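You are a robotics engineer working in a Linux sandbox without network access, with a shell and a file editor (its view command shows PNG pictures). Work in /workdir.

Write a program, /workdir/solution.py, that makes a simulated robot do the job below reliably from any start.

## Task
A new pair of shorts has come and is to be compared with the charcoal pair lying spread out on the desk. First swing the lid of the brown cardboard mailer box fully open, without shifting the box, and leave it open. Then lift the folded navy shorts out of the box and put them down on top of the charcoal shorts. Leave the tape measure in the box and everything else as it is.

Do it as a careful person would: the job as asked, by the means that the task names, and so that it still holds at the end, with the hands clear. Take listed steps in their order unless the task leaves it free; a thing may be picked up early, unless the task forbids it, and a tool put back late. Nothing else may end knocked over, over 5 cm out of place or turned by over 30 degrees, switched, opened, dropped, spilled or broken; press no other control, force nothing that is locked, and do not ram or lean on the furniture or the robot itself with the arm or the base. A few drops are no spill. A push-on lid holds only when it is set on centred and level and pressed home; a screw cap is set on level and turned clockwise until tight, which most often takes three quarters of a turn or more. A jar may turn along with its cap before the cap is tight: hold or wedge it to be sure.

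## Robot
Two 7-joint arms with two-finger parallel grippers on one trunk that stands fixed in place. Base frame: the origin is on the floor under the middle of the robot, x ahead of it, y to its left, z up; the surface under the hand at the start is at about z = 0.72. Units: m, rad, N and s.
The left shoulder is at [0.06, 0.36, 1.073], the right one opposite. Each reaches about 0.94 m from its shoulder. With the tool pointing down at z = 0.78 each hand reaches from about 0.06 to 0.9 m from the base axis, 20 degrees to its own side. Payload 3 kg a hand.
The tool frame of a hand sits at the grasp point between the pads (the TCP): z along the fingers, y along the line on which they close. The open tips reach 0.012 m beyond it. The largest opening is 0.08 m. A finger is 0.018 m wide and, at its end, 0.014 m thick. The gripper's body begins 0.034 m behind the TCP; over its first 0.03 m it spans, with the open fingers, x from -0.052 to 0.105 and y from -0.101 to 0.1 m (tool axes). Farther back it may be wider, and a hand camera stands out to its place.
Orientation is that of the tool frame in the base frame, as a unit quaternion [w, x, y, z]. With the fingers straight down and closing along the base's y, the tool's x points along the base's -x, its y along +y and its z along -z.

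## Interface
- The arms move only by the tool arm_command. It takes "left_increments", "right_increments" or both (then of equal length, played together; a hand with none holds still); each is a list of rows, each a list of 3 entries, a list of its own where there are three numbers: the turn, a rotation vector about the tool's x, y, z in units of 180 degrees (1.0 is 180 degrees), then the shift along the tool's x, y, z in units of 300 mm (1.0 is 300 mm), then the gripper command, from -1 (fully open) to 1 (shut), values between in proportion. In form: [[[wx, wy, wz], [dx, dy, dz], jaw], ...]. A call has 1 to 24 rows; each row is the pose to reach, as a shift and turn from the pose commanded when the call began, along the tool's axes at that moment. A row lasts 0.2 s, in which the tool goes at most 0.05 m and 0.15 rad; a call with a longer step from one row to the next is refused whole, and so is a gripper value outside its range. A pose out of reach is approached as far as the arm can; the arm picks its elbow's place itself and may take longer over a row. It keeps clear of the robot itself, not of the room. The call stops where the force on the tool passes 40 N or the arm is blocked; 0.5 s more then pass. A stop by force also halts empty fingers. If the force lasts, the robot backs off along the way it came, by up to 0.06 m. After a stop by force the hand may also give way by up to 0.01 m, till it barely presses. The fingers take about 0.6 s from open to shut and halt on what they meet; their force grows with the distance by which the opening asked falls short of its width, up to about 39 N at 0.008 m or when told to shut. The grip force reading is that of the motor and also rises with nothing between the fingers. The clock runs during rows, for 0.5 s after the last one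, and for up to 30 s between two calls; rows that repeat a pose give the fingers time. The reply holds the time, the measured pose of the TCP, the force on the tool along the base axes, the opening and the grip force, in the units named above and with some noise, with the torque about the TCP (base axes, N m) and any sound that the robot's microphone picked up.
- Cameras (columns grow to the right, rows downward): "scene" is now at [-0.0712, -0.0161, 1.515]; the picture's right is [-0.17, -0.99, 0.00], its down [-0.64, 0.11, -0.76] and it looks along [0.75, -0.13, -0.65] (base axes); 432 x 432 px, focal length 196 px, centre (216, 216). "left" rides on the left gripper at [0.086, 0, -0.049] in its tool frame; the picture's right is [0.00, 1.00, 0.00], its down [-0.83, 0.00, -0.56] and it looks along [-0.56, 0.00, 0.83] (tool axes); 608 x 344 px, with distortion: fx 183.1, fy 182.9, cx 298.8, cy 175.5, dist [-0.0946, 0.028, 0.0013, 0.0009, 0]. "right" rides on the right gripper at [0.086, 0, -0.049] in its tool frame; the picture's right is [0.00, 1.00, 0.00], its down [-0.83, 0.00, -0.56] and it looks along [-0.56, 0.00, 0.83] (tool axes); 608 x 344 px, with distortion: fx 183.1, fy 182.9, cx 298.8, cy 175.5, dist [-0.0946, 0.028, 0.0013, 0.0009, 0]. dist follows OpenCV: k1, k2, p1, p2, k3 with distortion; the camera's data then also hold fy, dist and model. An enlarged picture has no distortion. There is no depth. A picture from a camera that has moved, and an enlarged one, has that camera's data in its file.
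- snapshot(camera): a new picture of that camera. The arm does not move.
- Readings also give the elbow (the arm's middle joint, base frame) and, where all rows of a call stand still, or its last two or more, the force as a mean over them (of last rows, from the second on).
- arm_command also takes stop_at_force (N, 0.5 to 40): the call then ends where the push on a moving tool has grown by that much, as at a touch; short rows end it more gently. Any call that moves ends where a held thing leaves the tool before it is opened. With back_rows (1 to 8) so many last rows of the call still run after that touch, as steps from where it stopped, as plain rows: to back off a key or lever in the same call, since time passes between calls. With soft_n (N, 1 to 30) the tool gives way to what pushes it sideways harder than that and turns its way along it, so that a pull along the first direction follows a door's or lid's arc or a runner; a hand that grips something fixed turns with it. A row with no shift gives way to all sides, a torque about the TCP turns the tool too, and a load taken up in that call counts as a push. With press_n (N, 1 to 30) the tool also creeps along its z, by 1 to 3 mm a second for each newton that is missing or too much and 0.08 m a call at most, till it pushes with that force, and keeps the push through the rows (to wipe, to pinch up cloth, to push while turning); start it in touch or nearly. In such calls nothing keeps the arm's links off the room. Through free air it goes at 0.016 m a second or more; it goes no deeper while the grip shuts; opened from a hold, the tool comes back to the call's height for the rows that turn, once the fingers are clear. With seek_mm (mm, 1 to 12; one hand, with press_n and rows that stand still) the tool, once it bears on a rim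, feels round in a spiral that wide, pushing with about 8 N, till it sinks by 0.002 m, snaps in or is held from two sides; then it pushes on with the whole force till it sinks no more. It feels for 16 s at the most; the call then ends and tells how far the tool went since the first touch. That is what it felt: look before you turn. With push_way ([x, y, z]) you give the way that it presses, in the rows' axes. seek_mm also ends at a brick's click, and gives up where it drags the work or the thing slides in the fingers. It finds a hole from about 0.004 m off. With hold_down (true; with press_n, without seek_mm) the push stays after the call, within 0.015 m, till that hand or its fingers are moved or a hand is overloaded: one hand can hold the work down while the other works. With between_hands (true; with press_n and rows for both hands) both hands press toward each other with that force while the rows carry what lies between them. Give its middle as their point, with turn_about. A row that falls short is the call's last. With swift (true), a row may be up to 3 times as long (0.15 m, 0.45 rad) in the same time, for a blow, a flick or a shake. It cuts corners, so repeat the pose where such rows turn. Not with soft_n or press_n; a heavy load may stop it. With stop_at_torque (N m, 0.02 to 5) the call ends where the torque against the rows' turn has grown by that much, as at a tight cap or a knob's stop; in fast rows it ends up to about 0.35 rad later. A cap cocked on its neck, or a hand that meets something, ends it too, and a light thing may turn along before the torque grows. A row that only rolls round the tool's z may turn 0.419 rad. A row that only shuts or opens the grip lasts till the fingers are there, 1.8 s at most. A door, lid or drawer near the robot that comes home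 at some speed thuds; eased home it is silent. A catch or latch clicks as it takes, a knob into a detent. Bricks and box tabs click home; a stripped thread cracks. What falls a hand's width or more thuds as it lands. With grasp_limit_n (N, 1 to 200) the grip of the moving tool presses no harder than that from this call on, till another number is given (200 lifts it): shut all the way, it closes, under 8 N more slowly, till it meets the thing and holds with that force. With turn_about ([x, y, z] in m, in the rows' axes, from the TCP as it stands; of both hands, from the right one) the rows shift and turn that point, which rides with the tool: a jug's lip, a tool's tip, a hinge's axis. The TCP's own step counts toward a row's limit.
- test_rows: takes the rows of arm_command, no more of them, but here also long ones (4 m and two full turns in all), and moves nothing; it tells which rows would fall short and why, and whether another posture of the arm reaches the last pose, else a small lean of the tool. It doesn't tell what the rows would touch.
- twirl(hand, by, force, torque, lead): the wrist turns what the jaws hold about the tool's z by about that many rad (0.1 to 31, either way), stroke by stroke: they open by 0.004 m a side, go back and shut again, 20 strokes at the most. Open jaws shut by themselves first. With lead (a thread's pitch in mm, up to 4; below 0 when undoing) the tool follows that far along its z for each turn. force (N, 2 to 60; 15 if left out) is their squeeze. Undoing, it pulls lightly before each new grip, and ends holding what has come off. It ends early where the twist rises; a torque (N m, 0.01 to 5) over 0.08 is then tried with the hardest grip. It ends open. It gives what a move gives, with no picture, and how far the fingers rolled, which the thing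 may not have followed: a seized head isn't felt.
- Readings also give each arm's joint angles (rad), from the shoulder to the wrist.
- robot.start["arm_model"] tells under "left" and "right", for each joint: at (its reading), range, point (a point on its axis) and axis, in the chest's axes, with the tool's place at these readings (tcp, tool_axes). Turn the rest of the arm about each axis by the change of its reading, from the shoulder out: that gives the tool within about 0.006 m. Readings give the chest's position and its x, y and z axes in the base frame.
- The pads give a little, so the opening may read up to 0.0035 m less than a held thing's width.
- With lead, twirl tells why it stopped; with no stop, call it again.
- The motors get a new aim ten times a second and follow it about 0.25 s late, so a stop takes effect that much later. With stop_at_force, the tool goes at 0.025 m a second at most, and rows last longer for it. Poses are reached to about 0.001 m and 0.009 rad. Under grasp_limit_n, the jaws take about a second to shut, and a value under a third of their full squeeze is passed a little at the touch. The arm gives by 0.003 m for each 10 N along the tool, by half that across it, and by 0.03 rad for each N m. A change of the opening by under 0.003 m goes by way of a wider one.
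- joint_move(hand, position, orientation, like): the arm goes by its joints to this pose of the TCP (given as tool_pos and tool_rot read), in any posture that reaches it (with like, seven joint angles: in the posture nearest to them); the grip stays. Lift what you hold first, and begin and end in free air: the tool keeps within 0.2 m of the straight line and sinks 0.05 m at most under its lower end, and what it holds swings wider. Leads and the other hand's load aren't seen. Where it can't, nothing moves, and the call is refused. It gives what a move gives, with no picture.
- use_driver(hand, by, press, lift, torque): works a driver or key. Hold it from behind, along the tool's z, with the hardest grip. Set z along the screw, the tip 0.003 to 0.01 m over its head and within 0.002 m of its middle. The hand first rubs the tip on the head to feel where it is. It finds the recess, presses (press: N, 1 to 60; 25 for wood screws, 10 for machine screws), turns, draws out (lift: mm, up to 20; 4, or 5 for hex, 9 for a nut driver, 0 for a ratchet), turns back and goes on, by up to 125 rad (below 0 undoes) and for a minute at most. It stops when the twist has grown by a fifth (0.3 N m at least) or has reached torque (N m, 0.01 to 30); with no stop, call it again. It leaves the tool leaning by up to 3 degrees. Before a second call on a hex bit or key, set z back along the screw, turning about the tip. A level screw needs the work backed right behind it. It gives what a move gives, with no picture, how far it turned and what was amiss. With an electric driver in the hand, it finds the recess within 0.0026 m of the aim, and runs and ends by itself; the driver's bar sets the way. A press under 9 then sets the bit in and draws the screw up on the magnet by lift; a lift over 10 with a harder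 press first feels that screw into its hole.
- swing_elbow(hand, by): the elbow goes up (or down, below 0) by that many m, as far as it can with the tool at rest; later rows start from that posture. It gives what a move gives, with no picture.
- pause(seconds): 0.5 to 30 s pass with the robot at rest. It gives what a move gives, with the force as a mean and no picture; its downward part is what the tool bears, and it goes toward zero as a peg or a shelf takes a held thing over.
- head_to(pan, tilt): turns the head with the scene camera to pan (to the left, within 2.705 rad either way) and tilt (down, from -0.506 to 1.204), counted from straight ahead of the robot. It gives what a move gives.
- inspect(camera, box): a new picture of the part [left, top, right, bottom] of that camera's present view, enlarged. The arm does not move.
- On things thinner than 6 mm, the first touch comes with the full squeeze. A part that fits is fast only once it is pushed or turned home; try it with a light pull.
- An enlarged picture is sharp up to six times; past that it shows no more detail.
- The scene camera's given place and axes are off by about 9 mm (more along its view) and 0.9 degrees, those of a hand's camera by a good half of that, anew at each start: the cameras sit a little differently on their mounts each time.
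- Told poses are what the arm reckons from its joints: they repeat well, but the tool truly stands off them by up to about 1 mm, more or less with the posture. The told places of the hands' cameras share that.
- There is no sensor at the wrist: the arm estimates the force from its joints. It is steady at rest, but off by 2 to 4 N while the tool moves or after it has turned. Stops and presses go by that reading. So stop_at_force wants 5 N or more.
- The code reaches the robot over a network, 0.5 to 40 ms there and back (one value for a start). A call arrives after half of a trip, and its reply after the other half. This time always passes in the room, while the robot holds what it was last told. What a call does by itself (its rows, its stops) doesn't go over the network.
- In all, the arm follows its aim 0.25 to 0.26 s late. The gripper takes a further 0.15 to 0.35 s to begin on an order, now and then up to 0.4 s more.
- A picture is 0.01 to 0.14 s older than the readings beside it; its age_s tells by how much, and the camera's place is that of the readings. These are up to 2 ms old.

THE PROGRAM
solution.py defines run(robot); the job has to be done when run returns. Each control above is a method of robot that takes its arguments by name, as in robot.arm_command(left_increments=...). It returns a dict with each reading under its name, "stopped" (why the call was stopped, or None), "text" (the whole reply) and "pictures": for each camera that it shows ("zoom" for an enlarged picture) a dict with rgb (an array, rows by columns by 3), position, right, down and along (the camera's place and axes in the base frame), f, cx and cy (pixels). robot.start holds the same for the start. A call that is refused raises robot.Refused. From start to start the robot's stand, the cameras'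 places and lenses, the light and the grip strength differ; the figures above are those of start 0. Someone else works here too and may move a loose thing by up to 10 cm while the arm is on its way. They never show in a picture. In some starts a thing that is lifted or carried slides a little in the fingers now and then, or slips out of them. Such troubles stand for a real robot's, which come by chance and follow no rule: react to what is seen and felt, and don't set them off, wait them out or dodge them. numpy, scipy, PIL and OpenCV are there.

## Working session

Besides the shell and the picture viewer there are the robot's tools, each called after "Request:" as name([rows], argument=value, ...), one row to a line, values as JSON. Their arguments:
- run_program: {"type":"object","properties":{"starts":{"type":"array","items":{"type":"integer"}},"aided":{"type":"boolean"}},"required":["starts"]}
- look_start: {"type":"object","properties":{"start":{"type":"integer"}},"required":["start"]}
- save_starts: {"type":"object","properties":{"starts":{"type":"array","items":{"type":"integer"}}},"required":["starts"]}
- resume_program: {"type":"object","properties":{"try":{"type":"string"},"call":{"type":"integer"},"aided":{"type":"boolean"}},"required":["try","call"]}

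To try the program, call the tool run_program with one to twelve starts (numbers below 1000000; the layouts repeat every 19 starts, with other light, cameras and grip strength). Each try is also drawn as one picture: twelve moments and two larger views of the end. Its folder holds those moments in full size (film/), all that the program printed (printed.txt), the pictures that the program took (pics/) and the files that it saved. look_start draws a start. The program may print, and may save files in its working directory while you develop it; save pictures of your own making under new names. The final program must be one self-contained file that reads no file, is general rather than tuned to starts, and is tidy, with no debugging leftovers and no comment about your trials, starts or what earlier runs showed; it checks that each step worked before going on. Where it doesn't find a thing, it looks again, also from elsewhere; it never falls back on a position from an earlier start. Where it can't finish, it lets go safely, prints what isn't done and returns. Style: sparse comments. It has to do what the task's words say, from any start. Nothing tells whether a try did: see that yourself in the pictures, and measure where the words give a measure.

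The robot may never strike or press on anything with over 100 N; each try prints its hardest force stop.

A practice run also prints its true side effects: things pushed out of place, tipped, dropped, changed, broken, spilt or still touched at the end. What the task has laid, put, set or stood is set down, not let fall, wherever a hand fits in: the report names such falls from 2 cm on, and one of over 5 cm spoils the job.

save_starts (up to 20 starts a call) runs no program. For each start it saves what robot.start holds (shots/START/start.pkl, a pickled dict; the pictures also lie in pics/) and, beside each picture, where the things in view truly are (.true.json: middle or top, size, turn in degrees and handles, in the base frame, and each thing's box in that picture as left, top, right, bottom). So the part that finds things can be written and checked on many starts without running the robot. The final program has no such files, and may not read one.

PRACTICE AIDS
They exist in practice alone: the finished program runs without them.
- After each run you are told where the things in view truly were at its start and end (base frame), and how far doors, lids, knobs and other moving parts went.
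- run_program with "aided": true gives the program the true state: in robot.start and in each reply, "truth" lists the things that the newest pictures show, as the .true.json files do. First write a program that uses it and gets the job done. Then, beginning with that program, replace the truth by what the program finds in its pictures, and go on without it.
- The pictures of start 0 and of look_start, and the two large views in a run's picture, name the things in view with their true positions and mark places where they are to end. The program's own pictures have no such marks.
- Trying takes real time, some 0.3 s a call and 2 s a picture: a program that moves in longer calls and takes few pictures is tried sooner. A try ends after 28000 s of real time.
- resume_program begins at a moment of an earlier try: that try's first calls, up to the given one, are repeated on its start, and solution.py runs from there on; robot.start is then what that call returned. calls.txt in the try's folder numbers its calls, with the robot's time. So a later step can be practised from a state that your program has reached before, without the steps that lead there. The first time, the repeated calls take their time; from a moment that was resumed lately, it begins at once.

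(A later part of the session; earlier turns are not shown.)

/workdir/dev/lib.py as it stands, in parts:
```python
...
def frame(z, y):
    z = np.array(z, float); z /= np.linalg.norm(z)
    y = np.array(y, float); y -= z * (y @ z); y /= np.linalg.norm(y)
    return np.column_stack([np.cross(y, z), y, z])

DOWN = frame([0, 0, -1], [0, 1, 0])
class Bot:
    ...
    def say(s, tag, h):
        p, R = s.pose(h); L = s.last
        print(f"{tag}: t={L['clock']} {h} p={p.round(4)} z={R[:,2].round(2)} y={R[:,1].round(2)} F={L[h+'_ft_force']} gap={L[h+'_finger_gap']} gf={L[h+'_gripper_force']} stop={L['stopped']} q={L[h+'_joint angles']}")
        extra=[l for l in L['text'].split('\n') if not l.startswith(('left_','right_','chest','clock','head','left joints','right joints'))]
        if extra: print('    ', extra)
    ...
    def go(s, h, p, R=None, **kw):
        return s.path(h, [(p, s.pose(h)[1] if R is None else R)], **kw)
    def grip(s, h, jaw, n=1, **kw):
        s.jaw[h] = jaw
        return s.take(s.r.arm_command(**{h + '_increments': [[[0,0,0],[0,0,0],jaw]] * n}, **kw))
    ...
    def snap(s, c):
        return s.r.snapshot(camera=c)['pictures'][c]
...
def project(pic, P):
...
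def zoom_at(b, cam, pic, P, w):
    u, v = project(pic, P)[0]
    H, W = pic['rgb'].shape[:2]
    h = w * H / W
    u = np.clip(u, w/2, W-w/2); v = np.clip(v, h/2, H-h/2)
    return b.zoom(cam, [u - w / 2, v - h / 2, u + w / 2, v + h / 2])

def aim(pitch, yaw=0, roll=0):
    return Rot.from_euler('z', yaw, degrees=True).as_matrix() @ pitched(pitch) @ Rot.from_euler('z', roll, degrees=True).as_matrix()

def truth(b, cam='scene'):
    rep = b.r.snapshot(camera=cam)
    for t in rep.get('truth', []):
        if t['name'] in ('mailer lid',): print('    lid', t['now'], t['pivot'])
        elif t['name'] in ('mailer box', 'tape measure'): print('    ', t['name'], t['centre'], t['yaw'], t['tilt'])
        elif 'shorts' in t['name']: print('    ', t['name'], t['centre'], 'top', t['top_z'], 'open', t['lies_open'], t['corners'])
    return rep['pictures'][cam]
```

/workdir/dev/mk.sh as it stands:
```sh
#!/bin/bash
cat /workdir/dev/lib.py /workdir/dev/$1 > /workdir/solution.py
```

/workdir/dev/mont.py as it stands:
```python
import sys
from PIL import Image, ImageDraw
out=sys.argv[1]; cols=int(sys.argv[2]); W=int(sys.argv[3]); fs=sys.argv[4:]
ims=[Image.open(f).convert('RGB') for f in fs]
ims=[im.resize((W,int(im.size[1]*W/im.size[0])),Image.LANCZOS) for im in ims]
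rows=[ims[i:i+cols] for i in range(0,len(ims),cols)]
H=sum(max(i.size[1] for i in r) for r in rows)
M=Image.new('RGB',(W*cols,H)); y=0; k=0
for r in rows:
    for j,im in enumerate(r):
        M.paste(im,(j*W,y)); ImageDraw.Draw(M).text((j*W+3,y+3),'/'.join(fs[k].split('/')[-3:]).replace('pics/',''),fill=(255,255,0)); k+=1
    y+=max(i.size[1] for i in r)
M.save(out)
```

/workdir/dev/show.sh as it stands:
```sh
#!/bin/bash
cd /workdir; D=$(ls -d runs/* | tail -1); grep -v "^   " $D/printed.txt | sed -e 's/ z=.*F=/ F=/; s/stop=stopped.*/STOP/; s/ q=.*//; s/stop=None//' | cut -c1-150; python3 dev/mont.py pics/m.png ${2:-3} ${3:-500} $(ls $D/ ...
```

View /workdir/pics/m.png

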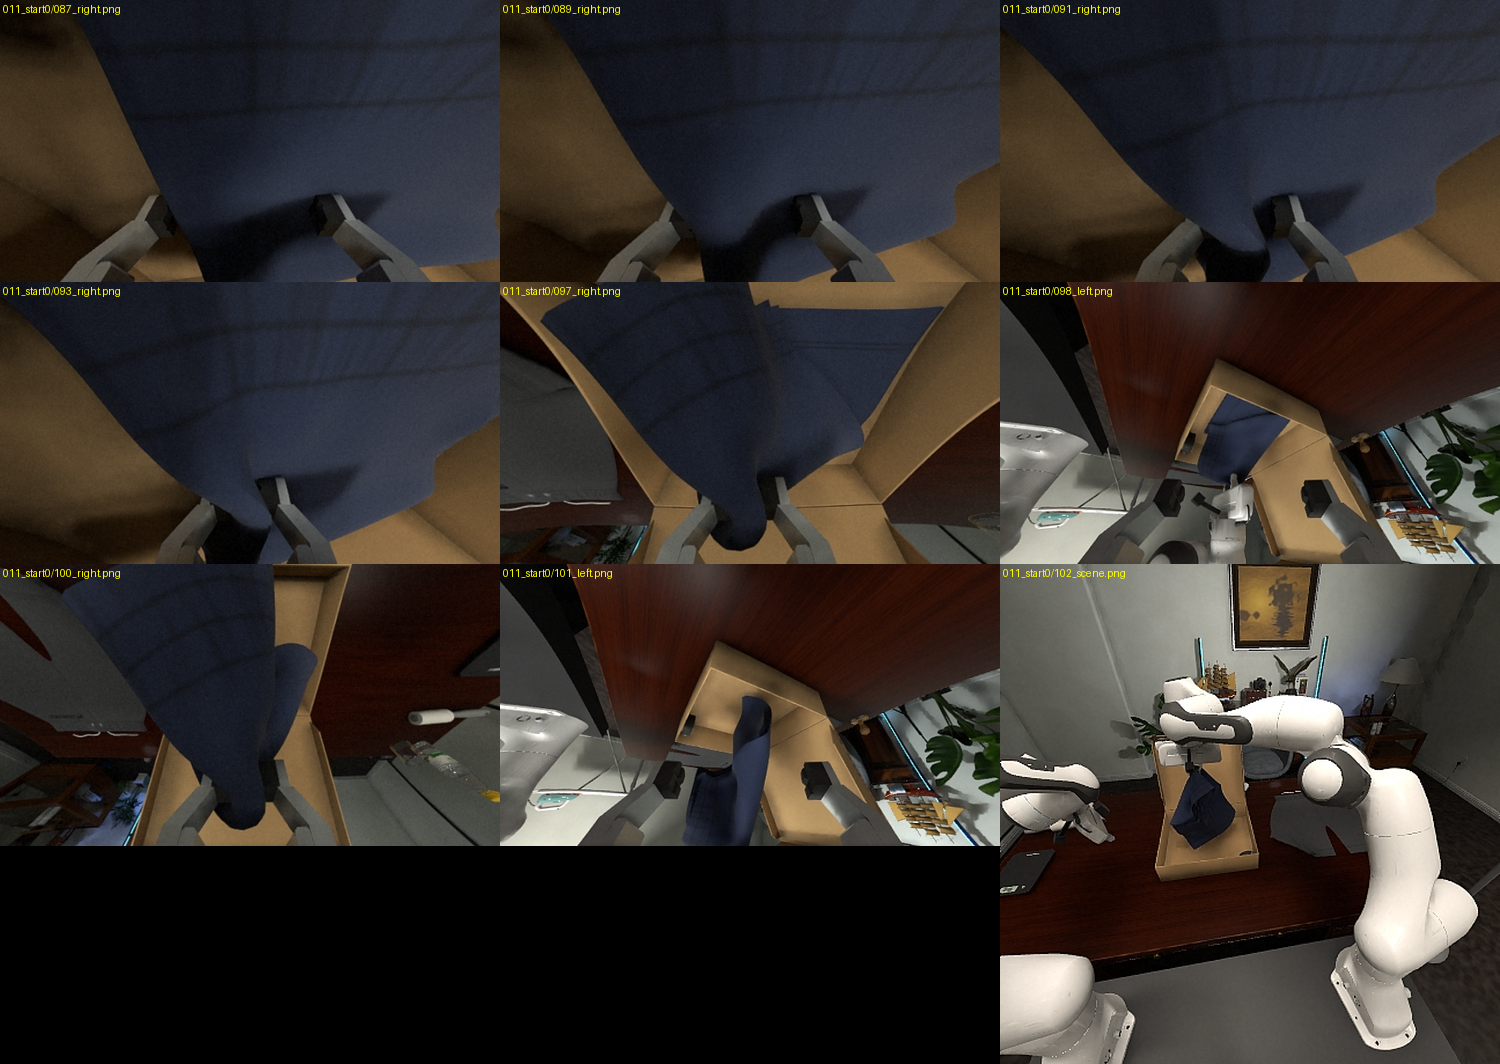

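```bash
cd /workdir; cat > dev/e10.py <<'EOF'

def scoop(x, yo, zo, g, t):
    t = np.radians(t)
    R = frame([0, np.sin(t), -np.cos(t)], [0, np.cos(t), np.sin(t)])
    return np.array([x, yo, zo]) + g / 2 * R[:, 1] - 0.012 * R[:, 2], R

def run(robot):
    b = Bot(robot)
    b.go('left', [0.50, 0.36, 1.02], aim(20, -60, 0), jaw=-1); b.say('cam', 'left')
    x = 0.748
    b.go('right', *scoop(x, -0.074, 0.85, 0.08, 8))
    b.go('right', *scoop(x, -0.074, 0.765, 0.08, 8), step=0.02); b.say('pre', 'right')
    b.go('right', *scoop(x, -0.074, 0.728, 0.08, 8), step=0.004, stop_at_force=8); b.say('touch', 'right')
    b.snap('right')
    b.grip('right', 1, 6); b.say('shut', 'right')
    b.snap('right')
    G = np.array([x, -0.03, 0.0])
    b.go('right', G + [-0.005, 0.01, 0.80], step=0.015); b.say('up', 'right')
    b.go('right', G + [-0.03, 0.03, 0.90], DOWN, step=0.02); b.say('up', 'right')
    truth(b, 'right'); b.snap('left')
    b.go('right', G + [-0.09, 0.08, 1.12], DOWN, step=0.02); b.say('up', 'right')
    truth(b, 'right'); b.snap('left'); b.snap('scene')
    b.go('right', G + [-0.12, 0.05, 1.27], aim(15), step=0.02); b.say('up', 'right')
    b.go('right', [0.66, -0.42, 1.27], aim(15), step=0.02, hold=5); b.say('over', 'right')
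    b.go('left', [0.45, 0.0, 1.0], aim(40, -70, 0)); b.say('cam', 'left')
    truth(b, 'left'); b.snap('right')
EOF
dev/mk.sh e10.py
```

```text
(no output)
```

Request:
resume_program(try="007_start0", call=63, aided=true)

```text
start 0: the program ran to its end; ended at 96 s after 21 calls; force stops 0; side effects: navy shorts is still touched; picture: runs/012_start0/film.png
truly, at the start (base frame, m): mailer lid middle [0.627, 0.05, 0.812], turned to -0.0 degrees (shut 0.0, open 112.0); charcoal shorts middle [0.739, -0.533, 0.723], its own corners (two of the hem, then the upper outer ends) [[0.495, -0.848, 0.722], [0.672, -0.356, 0.726], [0.975, -0.331, 0.722], [0.975, -0.73, 0.724]], the middle of its top edge [0.974, -0.53, 0.729], 100% lying open
truly, at the end (base frame, m): mailer lid middle [0.895, 0.049, 0.995], turned to 112.0 degrees (shut 0.0, open 112.0); navy shorts middle [0.648, -0.423, 1.127], its own corners (two of the hem, then the upper outer ends) [[0.705, -0.388, 0.905], [0.709, -0.454, 0.903], [0.588, -0.445, 1.036], [0.539, -0.4, 1.074]], the middle of its top edge [0.563, -0.52, 1.181], 15% lying open; charcoal shorts middle [0.739, -0.533, 0.723], its own corners (two of the hem, then the upper outer ends) [[0.495, -0.848, 0.722], [0.672, -0.356, 0.726], [0.975, -0.331, 0.722], [0.975, -0.73, 0.724]], the middle of its top edge [0.974, -0.53, 0.729], 100% lying open; tape measure middle [0.514, -0.109, 0.757], turned -90.0 degrees; mailer box middle [0.656, 0.05, 0.767], turned -90.0 degrees; wide desk drawer middle [0.434, 0.045, 0.614], slid to 0.0 (shut 0.0, open 0.328)
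truly, parts that move: mailer lid turns from 0 (shut) to 112 (open) degrees: -0 at the start, -0 to 112 on the way, 112 at the end; wide desk drawer slides from 0 (shut) to 328 (open) mm: 0 at the start, 0 to 0 on the way, 0 at the end
op=None q=[0.077, 1.175, 0.515, 1.176, -0.447, 0.853, 0.593]
up: t=79.2 right p=[ 0.741  -0.0219  0.7933] z=[-0.01  0.13 -0.99] y=[0.01 0.99 0.13] F=[-0.2, 0.0, -0.7] gap=0.0046 gf=25.7 stop=None q=[0.084, 1.094, 0.524, 1.229, -0.433, 0.887, 0.62]
up: t=80.9 right p=[ 7.176e-01 -2.000e-04  9.002e-01] z=[ 0.01  0.   -1.  ] y=[-0.01  1.    0.  ] F=[0.5, 1.7, -1.5] gap=0.0046 gf=25.5 stop=None q=[0.159, 0.887, 0.504, 1.269, -0.438, 1.086, 0.698]
    lid 112.0 [0.826, 0.049, 0.815]
     navy shorts [0.665, 0.035, 0.792] top 0.923 open 0.2 [[0.742, -0.02, 0.858], [0.739, 0.183, 0.759], [0.558, 0.175, 0.726], [0.612, -0.105, 0.756]]
     charcoal shorts [0.739, -0.533, 0.723] top 0.743 open 1.0 [[0.975, -0.73, 0.724], [0.975, -0.331, 0.722], [0.64, -0.228, 0.731], [0.495, -0.848, 0.722]]
     mailer box [0.656, 0.05, 0.767] -90.0 0
     tape measure [0.514, -0.109, 0.757] -90.0 1
up: t=84.6 right p=[0.66   0.0509 1.1204] z=[-0. -0. -1.] y=[ 0.  1. -0.] F=[-1.2, 0.3, -1.0] gap=0.0046 gf=25.0 stop=None q=[0.253, 0.681, 0.586, 1.045, -0.358, 1.511, 0.756]
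    lid 112.0 [0.826, 0.049, 0.815]
     navy shorts [0.639, 0.049, 0.981] top 1.143 open 0.15 [[0.737, 0.014, 0.838], [0.609, 0.183, 0.935], [0.521, 0.118, 0.984], [0.644, -0.095, 0.952]]
     charcoal shorts [0.739, -0.533, 0.723] top 0.743 open 1.0 [[0.975, -0.73, 0.724], [0.975, -0.331, 0.722], [0.64, -0.228, 0.731], [0.495, -0.848, 0.722]]
     mailer box [0.656, 0.05, 0.767] -90.0 0
     tape measure [0.514, -0.109, 0.757] -90.0 1
up: t=86.8 right p=[0.6286 0.0193 1.2696] z=[ 0.26  0.   -0.97] y=[-0.  1. -0.] F=[-0.1, -0.4, -1.6] gap=0.0046 gf=25.3 stop=None q=[0.192, 0.356, 0.586, 1.197, -0.368, 1.45, 0.738]
over: t=93.6 right p=[ 0.6601 -0.4202  1.27  ] z=[ 0.26  0.   -0.97] y=[-0.  1.  0.] F=[-0.3, 0.5, -1.9] gap=0.0046 gf=25.4 stop=None q=[-0.36, -0.019, 0.246, 1.656, 0.038, 1.246, -0.122]
cam: t=96.1 left p=[ 0.4492 -0.      0.9993] z=[ 0.22 -0.6  -0.77] y=[0.94 0.35 0.  ] F=[1.9, 0.9, 1.4] gap=0.08 gf=0.0 stop=None q=[0.682, -0.072, 0.115, 2.487, 1.307, 0.279, -1.625]
    lid 112.0 [0.826, 0.049, 0.815]
     navy shorts [0.648, -0.423, 1.127] top 1.287 open 0.15 [[0.738, -0.443, 0.973], [0.61, -0.295, 1.081], [0.539, -0.4, 1.074], [0.671, -0.572, 1.109]]
     charcoal shorts [0.739, -0.533, 0.723] top 0.743 open 1.0 [[0.975, -0.73, 0.724], [0.975, -0.331, 0.722], [0.64, -0.228, 0.731], [0.495, -0.848, 0.722]]
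     tape measure [0.514, -0.109, 0.757] -90.0 1
     mailer box [0.656, 0.05, 0.767] -90.0 0
```

```bash
/workdir/dev/show.sh
```

```text
cam: t=67.0 left p=[0.4992 0.359  1.0206] F=[1.9, 0.6, 3.5] gap=0.08 gf=0.0 
pre: t=71.8 right p=[ 0.7483 -0.0365  0.784 ] F=[0.9, 1.0, -0.7] gap=0.08 gf=0.0 
touch: t=74.4 right p=[ 0.7477 -0.0351  0.7528] F=[-0.8, 1.4, 4.2] gap=0.08 gf=0.0 STOP
shut: t=78.1 right p=[ 0.7494 -0.0346  0.758 ] F=[0.1, 2.6, 11.7] gap=0.0063 gf=32.2 
up: t=79.2 right p=[ 0.741  -0.0219  0.7933] F=[-0.2, 0.0, -0.7] gap=0.0046 gf=25.7 
up: t=80.9 right p=[ 7.176e-01 -2.000e-04  9.002e-01] F=[0.5, 1.7, -1.5] gap=0.0046 gf=25.5 
up: t=84.6 right p=[0.66   0.0509 1.1204] F=[-1.2, 0.3, -1.0] gap=0.0046 gf=25.0 
up: t=86.8 right p=[0.6286 0.0193 1.2696] F=[-0.1, -0.4, -1.6] gap=0.0046 gf=25.3 
over: t=93.6 right p=[ 0.6601 -0.4202  1.27  ] F=[-0.3, 0.5, -1.9] gap=0.0046 gf=25.4 
cam: t=96.1 left p=[ 0.4492 -0.      0.9993] F=[1.9, 0.9, 1.4] gap=0.08 gf=0.0 
```

View /workdir/pics/m.png

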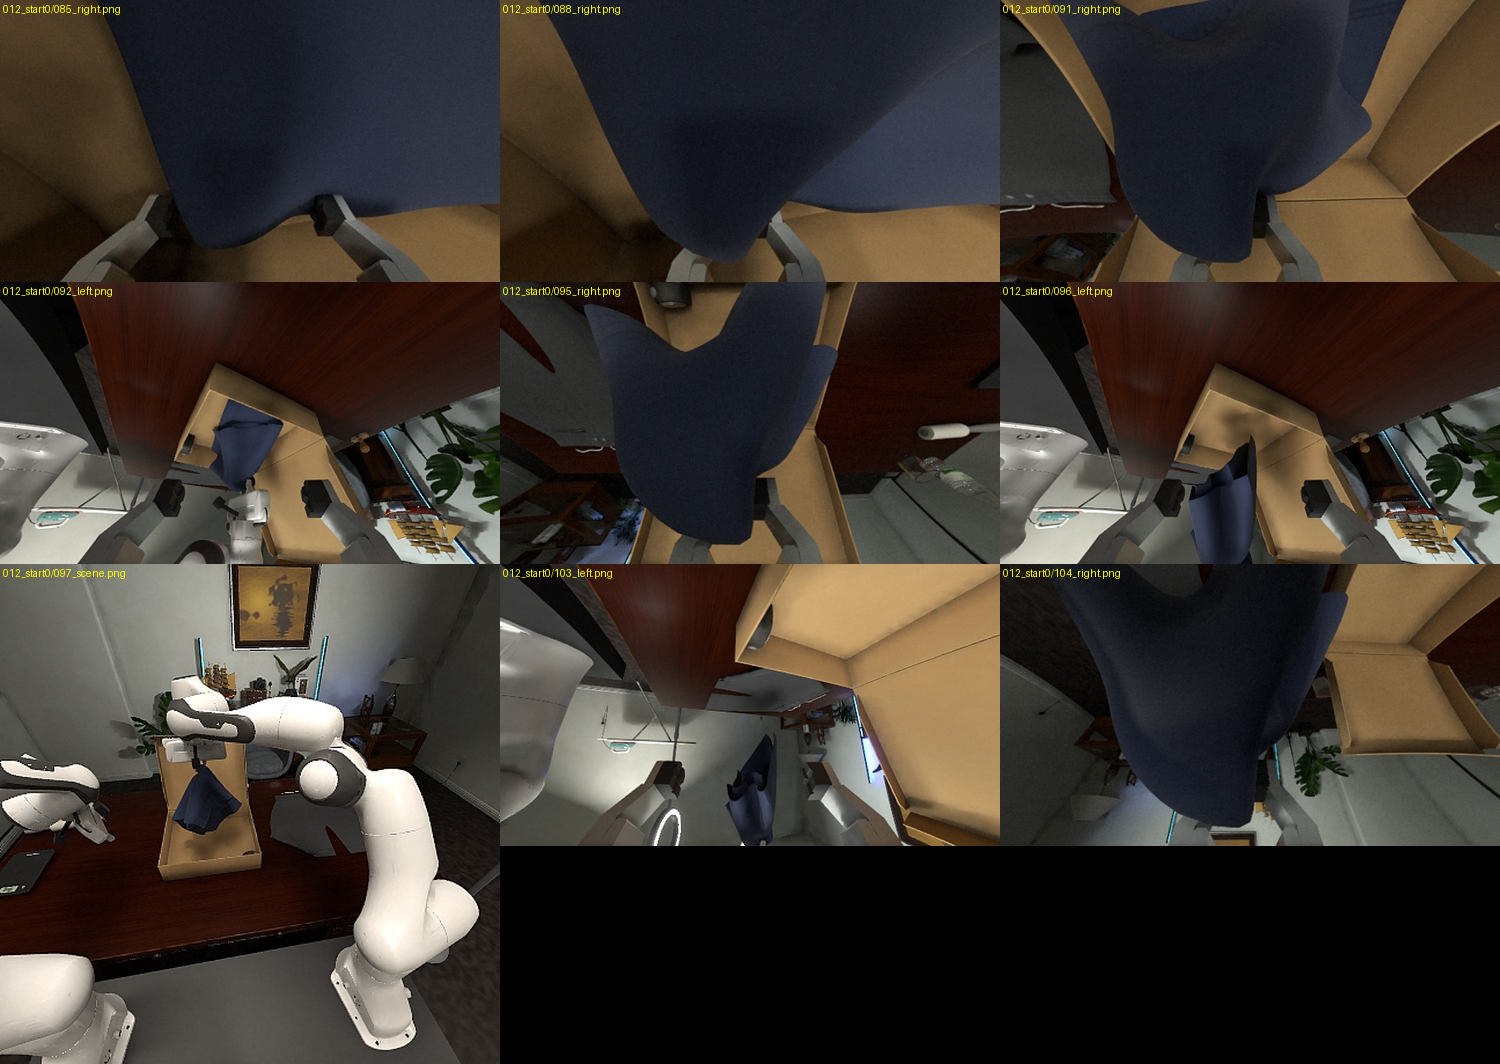

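```bash
cd /workdir; tail -5 runs/012_start0/calls.txt; cat > dev/e11.py <<'EOF'

def run(robot):
    b = Bot(robot)
    goal = np.array([0.737, -0.533, 0]); yaw = -80
    d = np.array([np.cos(np.radians(yaw)), np.sin(np.radians(yaw)), 0])
    end = goal + 0.135 * d
    R = aim(0, yaw)
    S = 0.33
    b.go('right', end - S * d + [0, 0, 1.20], Rot.from_euler('y', -12, degrees=True).as_matrix() @ R, step=0.02, turn=0.08, hold=4); b.say('over', 'right')
    b.go('right', end - S * d + [0, 0, 1.11], R, step=0.02); b.say('start', 'right')
    truth(b, 'left')
    b.go('right', end - S / 2 * d + [0, 0, 0.93], R, step=0.015); b.say('mid', 'right')
    truth(b, 'left')
    b.go('right', end + [0, 0, 0.765], R, step=0.015); b.say('end', 'right')
    truth(b, 'left'); b.snap('right')
    b.grip('right', -1, 5); b.say('open', 'right')
    b.snap('right')
    b.go('right', end + 0.03 * d + [0, 0, 0.83], R, step=0.015); b.say('up', 'right')
    b.snap('right')
    b.go('right', [0.6, -0.53, 1.05], DOWN); b.say('up', 'right')
    p = truth(b, 'right'); zoom_at(b, 'right', p, [0.737, -0.533, 0.73], 300); b.snap('left')
EOF
dev/mk.sh e11.py
```

```text
80 92.3 s arm_command
81 93.6 s arm_command
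82 96.1 s arm_command
83 96.1 s snapshot
84 96.1 s snapshot
```

Request:
resume_program(try="012_start0", call=84, aided=true)

```text
start 0: the program ran to its end; ended at 117 s after 16 calls; force stops 0; side effects: none; picture: runs/013_start0/film.png
truly, at the start (base frame, m): mailer lid middle [0.627, 0.05, 0.812], turned to -0.0 degrees (shut 0.0, open 112.0); charcoal shorts middle [0.739, -0.533, 0.723], its own corners (two of the hem, then the upper outer ends) [[0.495, -0.848, 0.722], [0.672, -0.356, 0.726], [0.975, -0.331, 0.722], [0.975, -0.73, 0.724]], the middle of its top edge [0.974, -0.53, 0.729], 100% lying open
truly, at the end (base frame, m): mailer lid middle [0.895, 0.049, 0.995], turned to 112.0 degrees (shut 0.0, open 112.0); navy shorts middle [0.746, -0.548, 0.757], its own corners (two of the hem, then the upper outer ends) [[0.764, -0.388, 0.726], [0.709, -0.412, 0.726], [0.691, -0.437, 0.725], [0.755, -0.429, 0.759]], the middle of its top edge [0.627, -0.576, 0.766], 23% lying open; charcoal shorts middle [0.739, -0.533, 0.723], its own corners (two of the hem, then the upper outer ends) [[0.495, -0.848, 0.722], [0.672, -0.356, 0.726], [0.975, -0.331, 0.722], [0.975, -0.73, 0.723]], the middle of its top edge [0.974, -0.53, 0.729], 100% lying open; tape measure middle [0.514, -0.109, 0.757], turned -90.0 degrees; mailer box middle [0.656, 0.05, 0.767], turned -90.0 degrees; wide desk drawer middle [0.434, 0.045, 0.614], slid to 0.0 (shut 0.0, open 0.328); back pocket middle [0.84, -0.635, 0.725], its own corners [[0.785, -0.57, 0.724], [0.785, -0.7, 0.724], [0.895, -0.7, 0.724], [0.895, -0.57, 0.724]], 100% lying open; back pocket zip middle [0.895, -0.586, 0.732], slid to 0.0 (shut 0.0, open 0.112)
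truly, parts that move: mailer lid turns from 0 (shut) to 112 (open) degrees: -0 at the start, -0 to 112 on the way, 112 at the end; wide desk drawer slides from 0 (shut) to 328 (open) mm: 0 at the start, 0 to 0 on the way, 0 at the end; right top desk drawer slides from 0 (shut) to 367 (open) mm: 0 at the start, 0 to 0 on the way, 0 at the end; back pocket zip slides from 0 (shut) to 112 (open) mm: 0 at the start, 0 to 0 on the way, 0 at the end
 -0.533, 0.723] top 0.743 open 1.0 [[0.975, -0.73, 0.724], [0.975, -0.331, 0.722], [0.64, -0.228, 0.731], [0.495, -0.848, 0.722]]
     tape measure [0.514, -0.109, 0.757] -90.0 1
     mailer box [0.656, 0.05, 0.767] -90.0 0
mid: t=106.5 right p=[ 0.7313 -0.5035  0.9301] z=[-0.01  0.   -1.  ] y=[ 0.99  0.17 -0.01] F=[-1.0, 0.9, 1.1] gap=0.0046 gf=25.3 stop=None q=[-0.403, 0.583, 0.23, 1.621, -0.154, 0.962, 1.278]
    lid 112.0 [0.826, 0.049, 0.815]
     navy shorts [0.727, -0.465, 0.807] top 0.952 open 0.17 [[0.834, -0.491, 0.751], [0.862, -0.406, 0.725], [0.614, -0.437, 0.853], [0.649, -0.59, 0.732]]
     charcoal shorts [0.739, -0.533, 0.723] top 0.743 open 1.0 [[0.975, -0.73, 0.723], [0.975, -0.331, 0.722], [0.64, -0.228, 0.731], [0.495, -0.848, 0.722]]
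     tape measure [0.514, -0.109, 0.757] -90.0 1
     mailer box [0.656, 0.05, 0.767] -90.0 0
end: t=110.2 right p=[ 0.7602 -0.6667  0.767 ] z=[ 0. -0. -1.] y=[ 0.98  0.17 -0.  ] F=[-0.7, 2.2, 7.0] gap=0.0046 gf=24.4 stop=None q=[-0.497, 1.119, 0.134, 1.101, -0.154, 0.93, 1.052]
    lid 112.0 [0.826, 0.049, 0.815]
     navy shorts [0.747, -0.552, 0.757] top 0.811 open 0.22 [[0.872, -0.448, 0.743], [0.764, -0.388, 0.726], [0.625, -0.585, 0.756], [0.786, -0.706, 0.758]]
     charcoal shorts [0.739, -0.533, 0.723] top 0.743 open 1.0 [[0.975, -0.73, 0.723], [0.975, -0.331, 0.722], [0.64, -0.229, 0.731], [0.495, -0.848, 0.722]]
     tape measure [0.514, -0.109, 0.757] -90.0 1
     mailer box [0.656, 0.05, 0.767] -90.0 0
open: t=112.5 right p=[ 0.7599 -0.6671  0.7651] z=[ 0.  0. -1.] y=[0.99 0.17 0.  ] F=[-2.4, -0.1, 2.4] gap=0.0794 gf=0.1 stop=None q=[-0.501, 1.122, 0.136, 1.1, -0.152, 0.929, 1.049]
up: t=114.0 right p=[ 0.766  -0.6949  0.8303] z=[ 0.   -0.01 -1.  ] y=[ 0.98  0.17 -0.  ] F=[0.1, 0.9, 3.0] gap=0.0796 gf=0.0 stop=None q=[-0.517, 1.079, 0.129, 1.004, -0.136, 1.065, 1.009]
up: t=117.1 right p=[ 0.5988 -0.5308  1.0503] z=[-0.    0.01 -1.  ] y=[-0.    1.    0.01] F=[-0.1, 0.4, 0.1] gap=0.0796 gf=0.0 stop=None q=[-0.796, 0.084, 0.497, 2.033, -0.04, 1.037, -0.281]
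    lid 112.0 [0.826, 0.049, 0.815]
     navy shorts [0.746, -0.548, 0.757] top 0.815 open 0.23 [[0.875, -0.447, 0.733], [0.764, -0.388, 0.726], [0.622, -0.584, 0.749], [0.788, -0.695, 0.755]]
     charcoal shorts [0.739, -0.533, 0.723] top 0.743 open 1.0 [[0.975, -0.73, 0.723], [0.975, -0.331, 0.722], [0.64, -0.228, 0.731], [0.495, -0.848, 0.722]]
     tape measure [0.514, -0.109, 0.757] -90.0 1
     mailer box [0.656, 0.05, 0.767] -90.0 0
```

```bash
/workdir/dev/show.sh
```

```text
over: t=101.0 right p=[ 0.7036 -0.3409  1.1993] F=[-0.8, 0.0, 0.4] gap=0.0046 gf=26.0 
start: t=102.5 right p=[ 0.7026 -0.341   1.1104] F=[-1.5, -0.8, 0.5] gap=0.0046 gf=25.3 
mid: t=106.5 right p=[ 0.7313 -0.5035  0.9301] F=[-1.0, 0.9, 1.1] gap=0.0046 gf=25.3 
end: t=110.2 right p=[ 0.7602 -0.6667  0.767 ] F=[-0.7, 2.2, 7.0] gap=0.0046 gf=24.4 
open: t=112.5 right p=[ 0.7599 -0.6671  0.7651] F=[-2.4, -0.1, 2.4] gap=0.0794 gf=0.1 
up: t=114.0 right p=[ 0.766  -0.6949  0.8303] F=[0.1, 0.9, 3.0] gap=0.0796 gf=0.0 
up: t=117.1 right p=[ 0.5988 -0.5308  1.0503] F=[-0.1, 0.4, 0.1] gap=0.0796 gf=0.0 
```

View /workdir/pics/m.png

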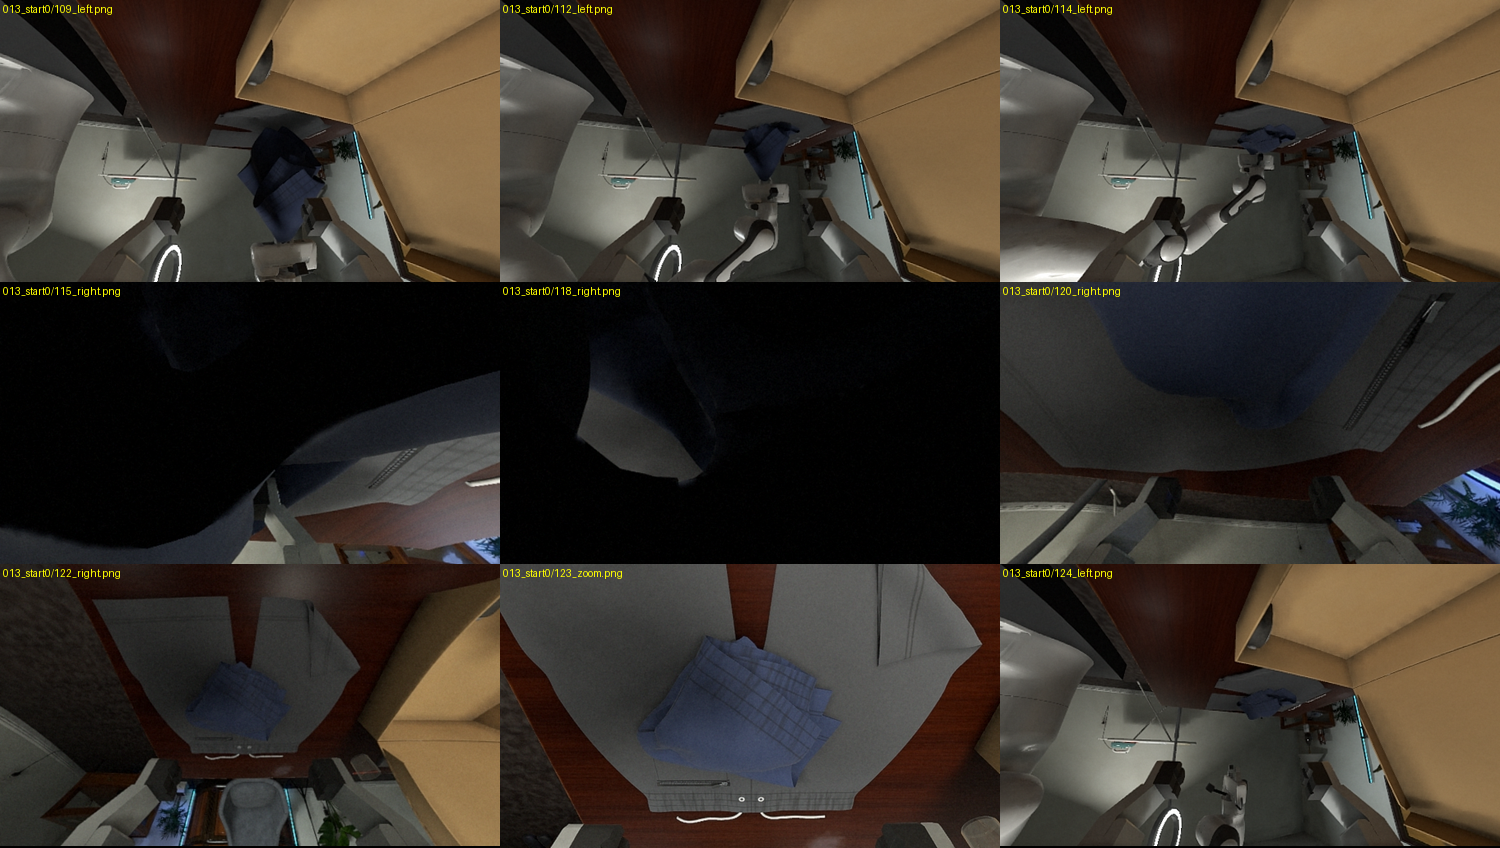

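```bash
cd /workdir/dev; python3 - <<'EOF'
import pickle,json,numpy as np,cv2
from lib import project
np.set_printoptions(precision=2,suppress=True,linewidth=200)
def st(p,pts):
    uv=project(p,np.array(pts)).round().astype(int); im=cv2.blur(p['rgb'].astype(np.float32),(3,3))
    H,W=im.shape[:2]; ok=(uv[:,0]>=0)&(uv[:,0]<W)&(uv[:,1]>=0)&(uv[:,1]<H); uv=uv[ok]
    c=np.median(im[uv[:,1],uv[:,0]],0)+2
    return f"{c[1]:4.0f} {np.log(c[0]/c[1]):5.2f} {np.log(c[1]/c[2]):5.2f}"
print('       lid | label | charcoal | desk   (G, lnR/G, lnG/B)')
for i in range(19):
    d=pickle.load(open(f'../shots/{i}/start.pkl','rb')); T=json.load(open(f'../shots/{i}/pics/000_scene.true.json'))['things']
    pv=np.array(T[0]['pivot']); c=np.array(T[1]['centre'])
    out=[]
    for cam in ('scene','left','right'):
        p=d['pictures'][cam]
        g=[(a,b,0) for a in (-.03,0,.03) for b in (-.03,0,.03)]
        out.append(' |'.join(st(p,q+np.array(g)) for q in (pv+[-.2,.08,0],c+[.1,0,0],pv+[-.3,.35,-.095])))
    print(f'{i:2d}',' || '.join(out))
EOF
```

```text
       lid | label | charcoal | desk   (G, lnR/G, lnG/B)
 0  106  0.28  0.47 |  46  0.03  0.04 |  10  1.26  0.84 ||  132  0.21  0.44 |  55 -0.03  0.00 |  19  0.80  0.41 ||  126  0.23  0.50 |  54 -0.00  0.04 |  14  1.00  0.70
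 1   89  0.29  0.47 |  29  0.05  0.04 |  10  1.25  0.84 ||  120  0.25  0.47 |  44  0.00  0.01 |  19  0.84  0.43 ||  106  0.24  0.50 |  39 -0.02  0.05 |  15  0.94  0.72
 2  122  0.20  0.41 |  30 -0.05 -0.04 |  10  1.12  0.66 ||  175  0.22  0.43 |  46 -0.01  0.04 |  45  0.38  0.15 ||  193  0.20  0.43 |  50 -0.03  0.00 |  26  0.78  0.33
 3   90  0.22  0.40 |  26 -0.05 -0.05 |   8  1.21  0.67 ||  135  0.19  0.40 |  40 -0.02 -0.04 |  25  0.68  0.26 ||  157  0.20  0.40 |  46 -0.01 -0.04 |  26  0.73  0.39
 4   95  0.20  0.42 |  41 -0.05 -0.02 |  10  1.13  0.73 ||  123  0.23  0.44 |  56 -0.02  0.00 |  22  0.79  0.44 ||  115  0.27  0.49 |  51  0.02  0.04 |  16  1.01  0.62
 5   94  0.17  0.38 |  39 -0.07 -0.06 |  13  1.02  0.70 ||  125  0.21  0.40 |  50 -0.04 -0.01 |  32  0.53  0.15 ||  146  0.23  0.42 |  53  0.00 -0.02 |  27  0.84  0.43
 6  127  0.29  0.46 |  50  0.04  0.02 |  13  1.20  0.88 ||  135  0.24  0.46 |  53  0.01 -0.01 |  15  1.01  0.66 ||  134  0.33  0.48 |  52  0.10  0.02 |  16  1.13  0.74
 7  103  0.28  0.47 |  43  0.04  0.01 |  13  1.18  0.82 ||  133  0.24  0.43 |  50  0.00  0.03 |  31  0.64  0.23 ||  151  0.23  0.44 |  59  0.00 -0.02 |  26  0.85  0.49
 8   89  0.22  0.38 |  28 -0.03 -0.05 |  10  1.18  0.73 ||  123  0.22  0.39 |  38 -0.00 -0.04 |  44  0.34  0.04 ||  128  0.27  0.44 |  36  0.05 -0.01 |  23  0.86  0.44
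 9  111  0.27  0.47 |  37  0.03  0.00 |   8  1.28  0.65 ||  141  0.25  0.47 |  47  0.04  0.03 |  19  0.84  0.43 ||  138  0.25  0.46 |  44  0.03 -0.01 |  18  0.84  0.49
10  130  0.29  0.51 |  30  0.10  0.09 |  10  1.27  0.79 ||  149  0.27  0.45 |  36  0.06  0.07 |  34  0.47  0.20 ||  179  0.20  0.42 |  41 -0.02 -0.01 |  26  0.69  0.35
11   89  0.22  0.38 |  35 -0.03 -0.06 |   9  1.21  0.61 ||  112  0.24  0.43 |  52 -0.02  0.00 |  29  0.60  0.21 ||  125  0.22  0.42 |  49 -0.03 -0.02 |  20  0.88  0.60
12  108  0.19  0.39 |  52 -0.08 -0.04 |  14  1.10  0.87 ||  103  0.18  0.46 |  47 -0.06 -0.00 |  17  0.80  0.45 ||  133  0.16  0.43 |  60 -0.08 -0.04 |  21  0.87  0.62
13  113  0.26  0.47 |  38  0.02  0.02 |  11  1.24  0.82 ||  137  0.23  0.46 |  48  0.00  0.02 |  25  0.77  0.39 ||  174  0.21  0.41 |  63  0.01 -0.02 |  30  0.75  0.37
14   85  0.22  0.42 |  33 -0.06 -0.01 |   8  1.23  0.72 ||  132  0.22  0.45 |  54  0.00  0.00 |  24  0.73  0.32 ||  133  0.22  0.43 |  46  0.00 -0.03 |  19  0.87  0.57
15   93  0.22  0.42 |  37 -0.02 -0.03 |   8  1.24  0.73 ||  126  0.24  0.41 |  53 -0.00 -0.02 |  21  0.79  0.28 ||  142  0.19  0.41 |  56 -0.05 -0.03 |  21  0.85  0.51
16  127  0.21  0.49 |  47 -0.07  0.07 |  10  1.15  0.69 ||  172  0.31  0.52 |  65  0.09  0.09 |  33  0.65  0.37 ||  151  0.24  0.51 |  57  0.01  0.04 |  19  0.93  0.72
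17   97  0.24  0.43 |  45  0.00 -0.04 |  14  1.13  0.84 ||  122  0.28  0.48 |  56  0.04  0.02 |  32  0.72  0.30 ||  132  0.25  0.46 |  56  0.00  0.02 |  26  0.90  0.59
18   82  0.25  0.45 |  28 -0.00  0.08 |   9  1.25  0.73 ||  133  0.25  0.44 |  46  0.02  0.02 |  35  0.62  0.27 ||  116  0.29  0.48 |  33  0.06  0.04 |  22  0.87  0.48
```

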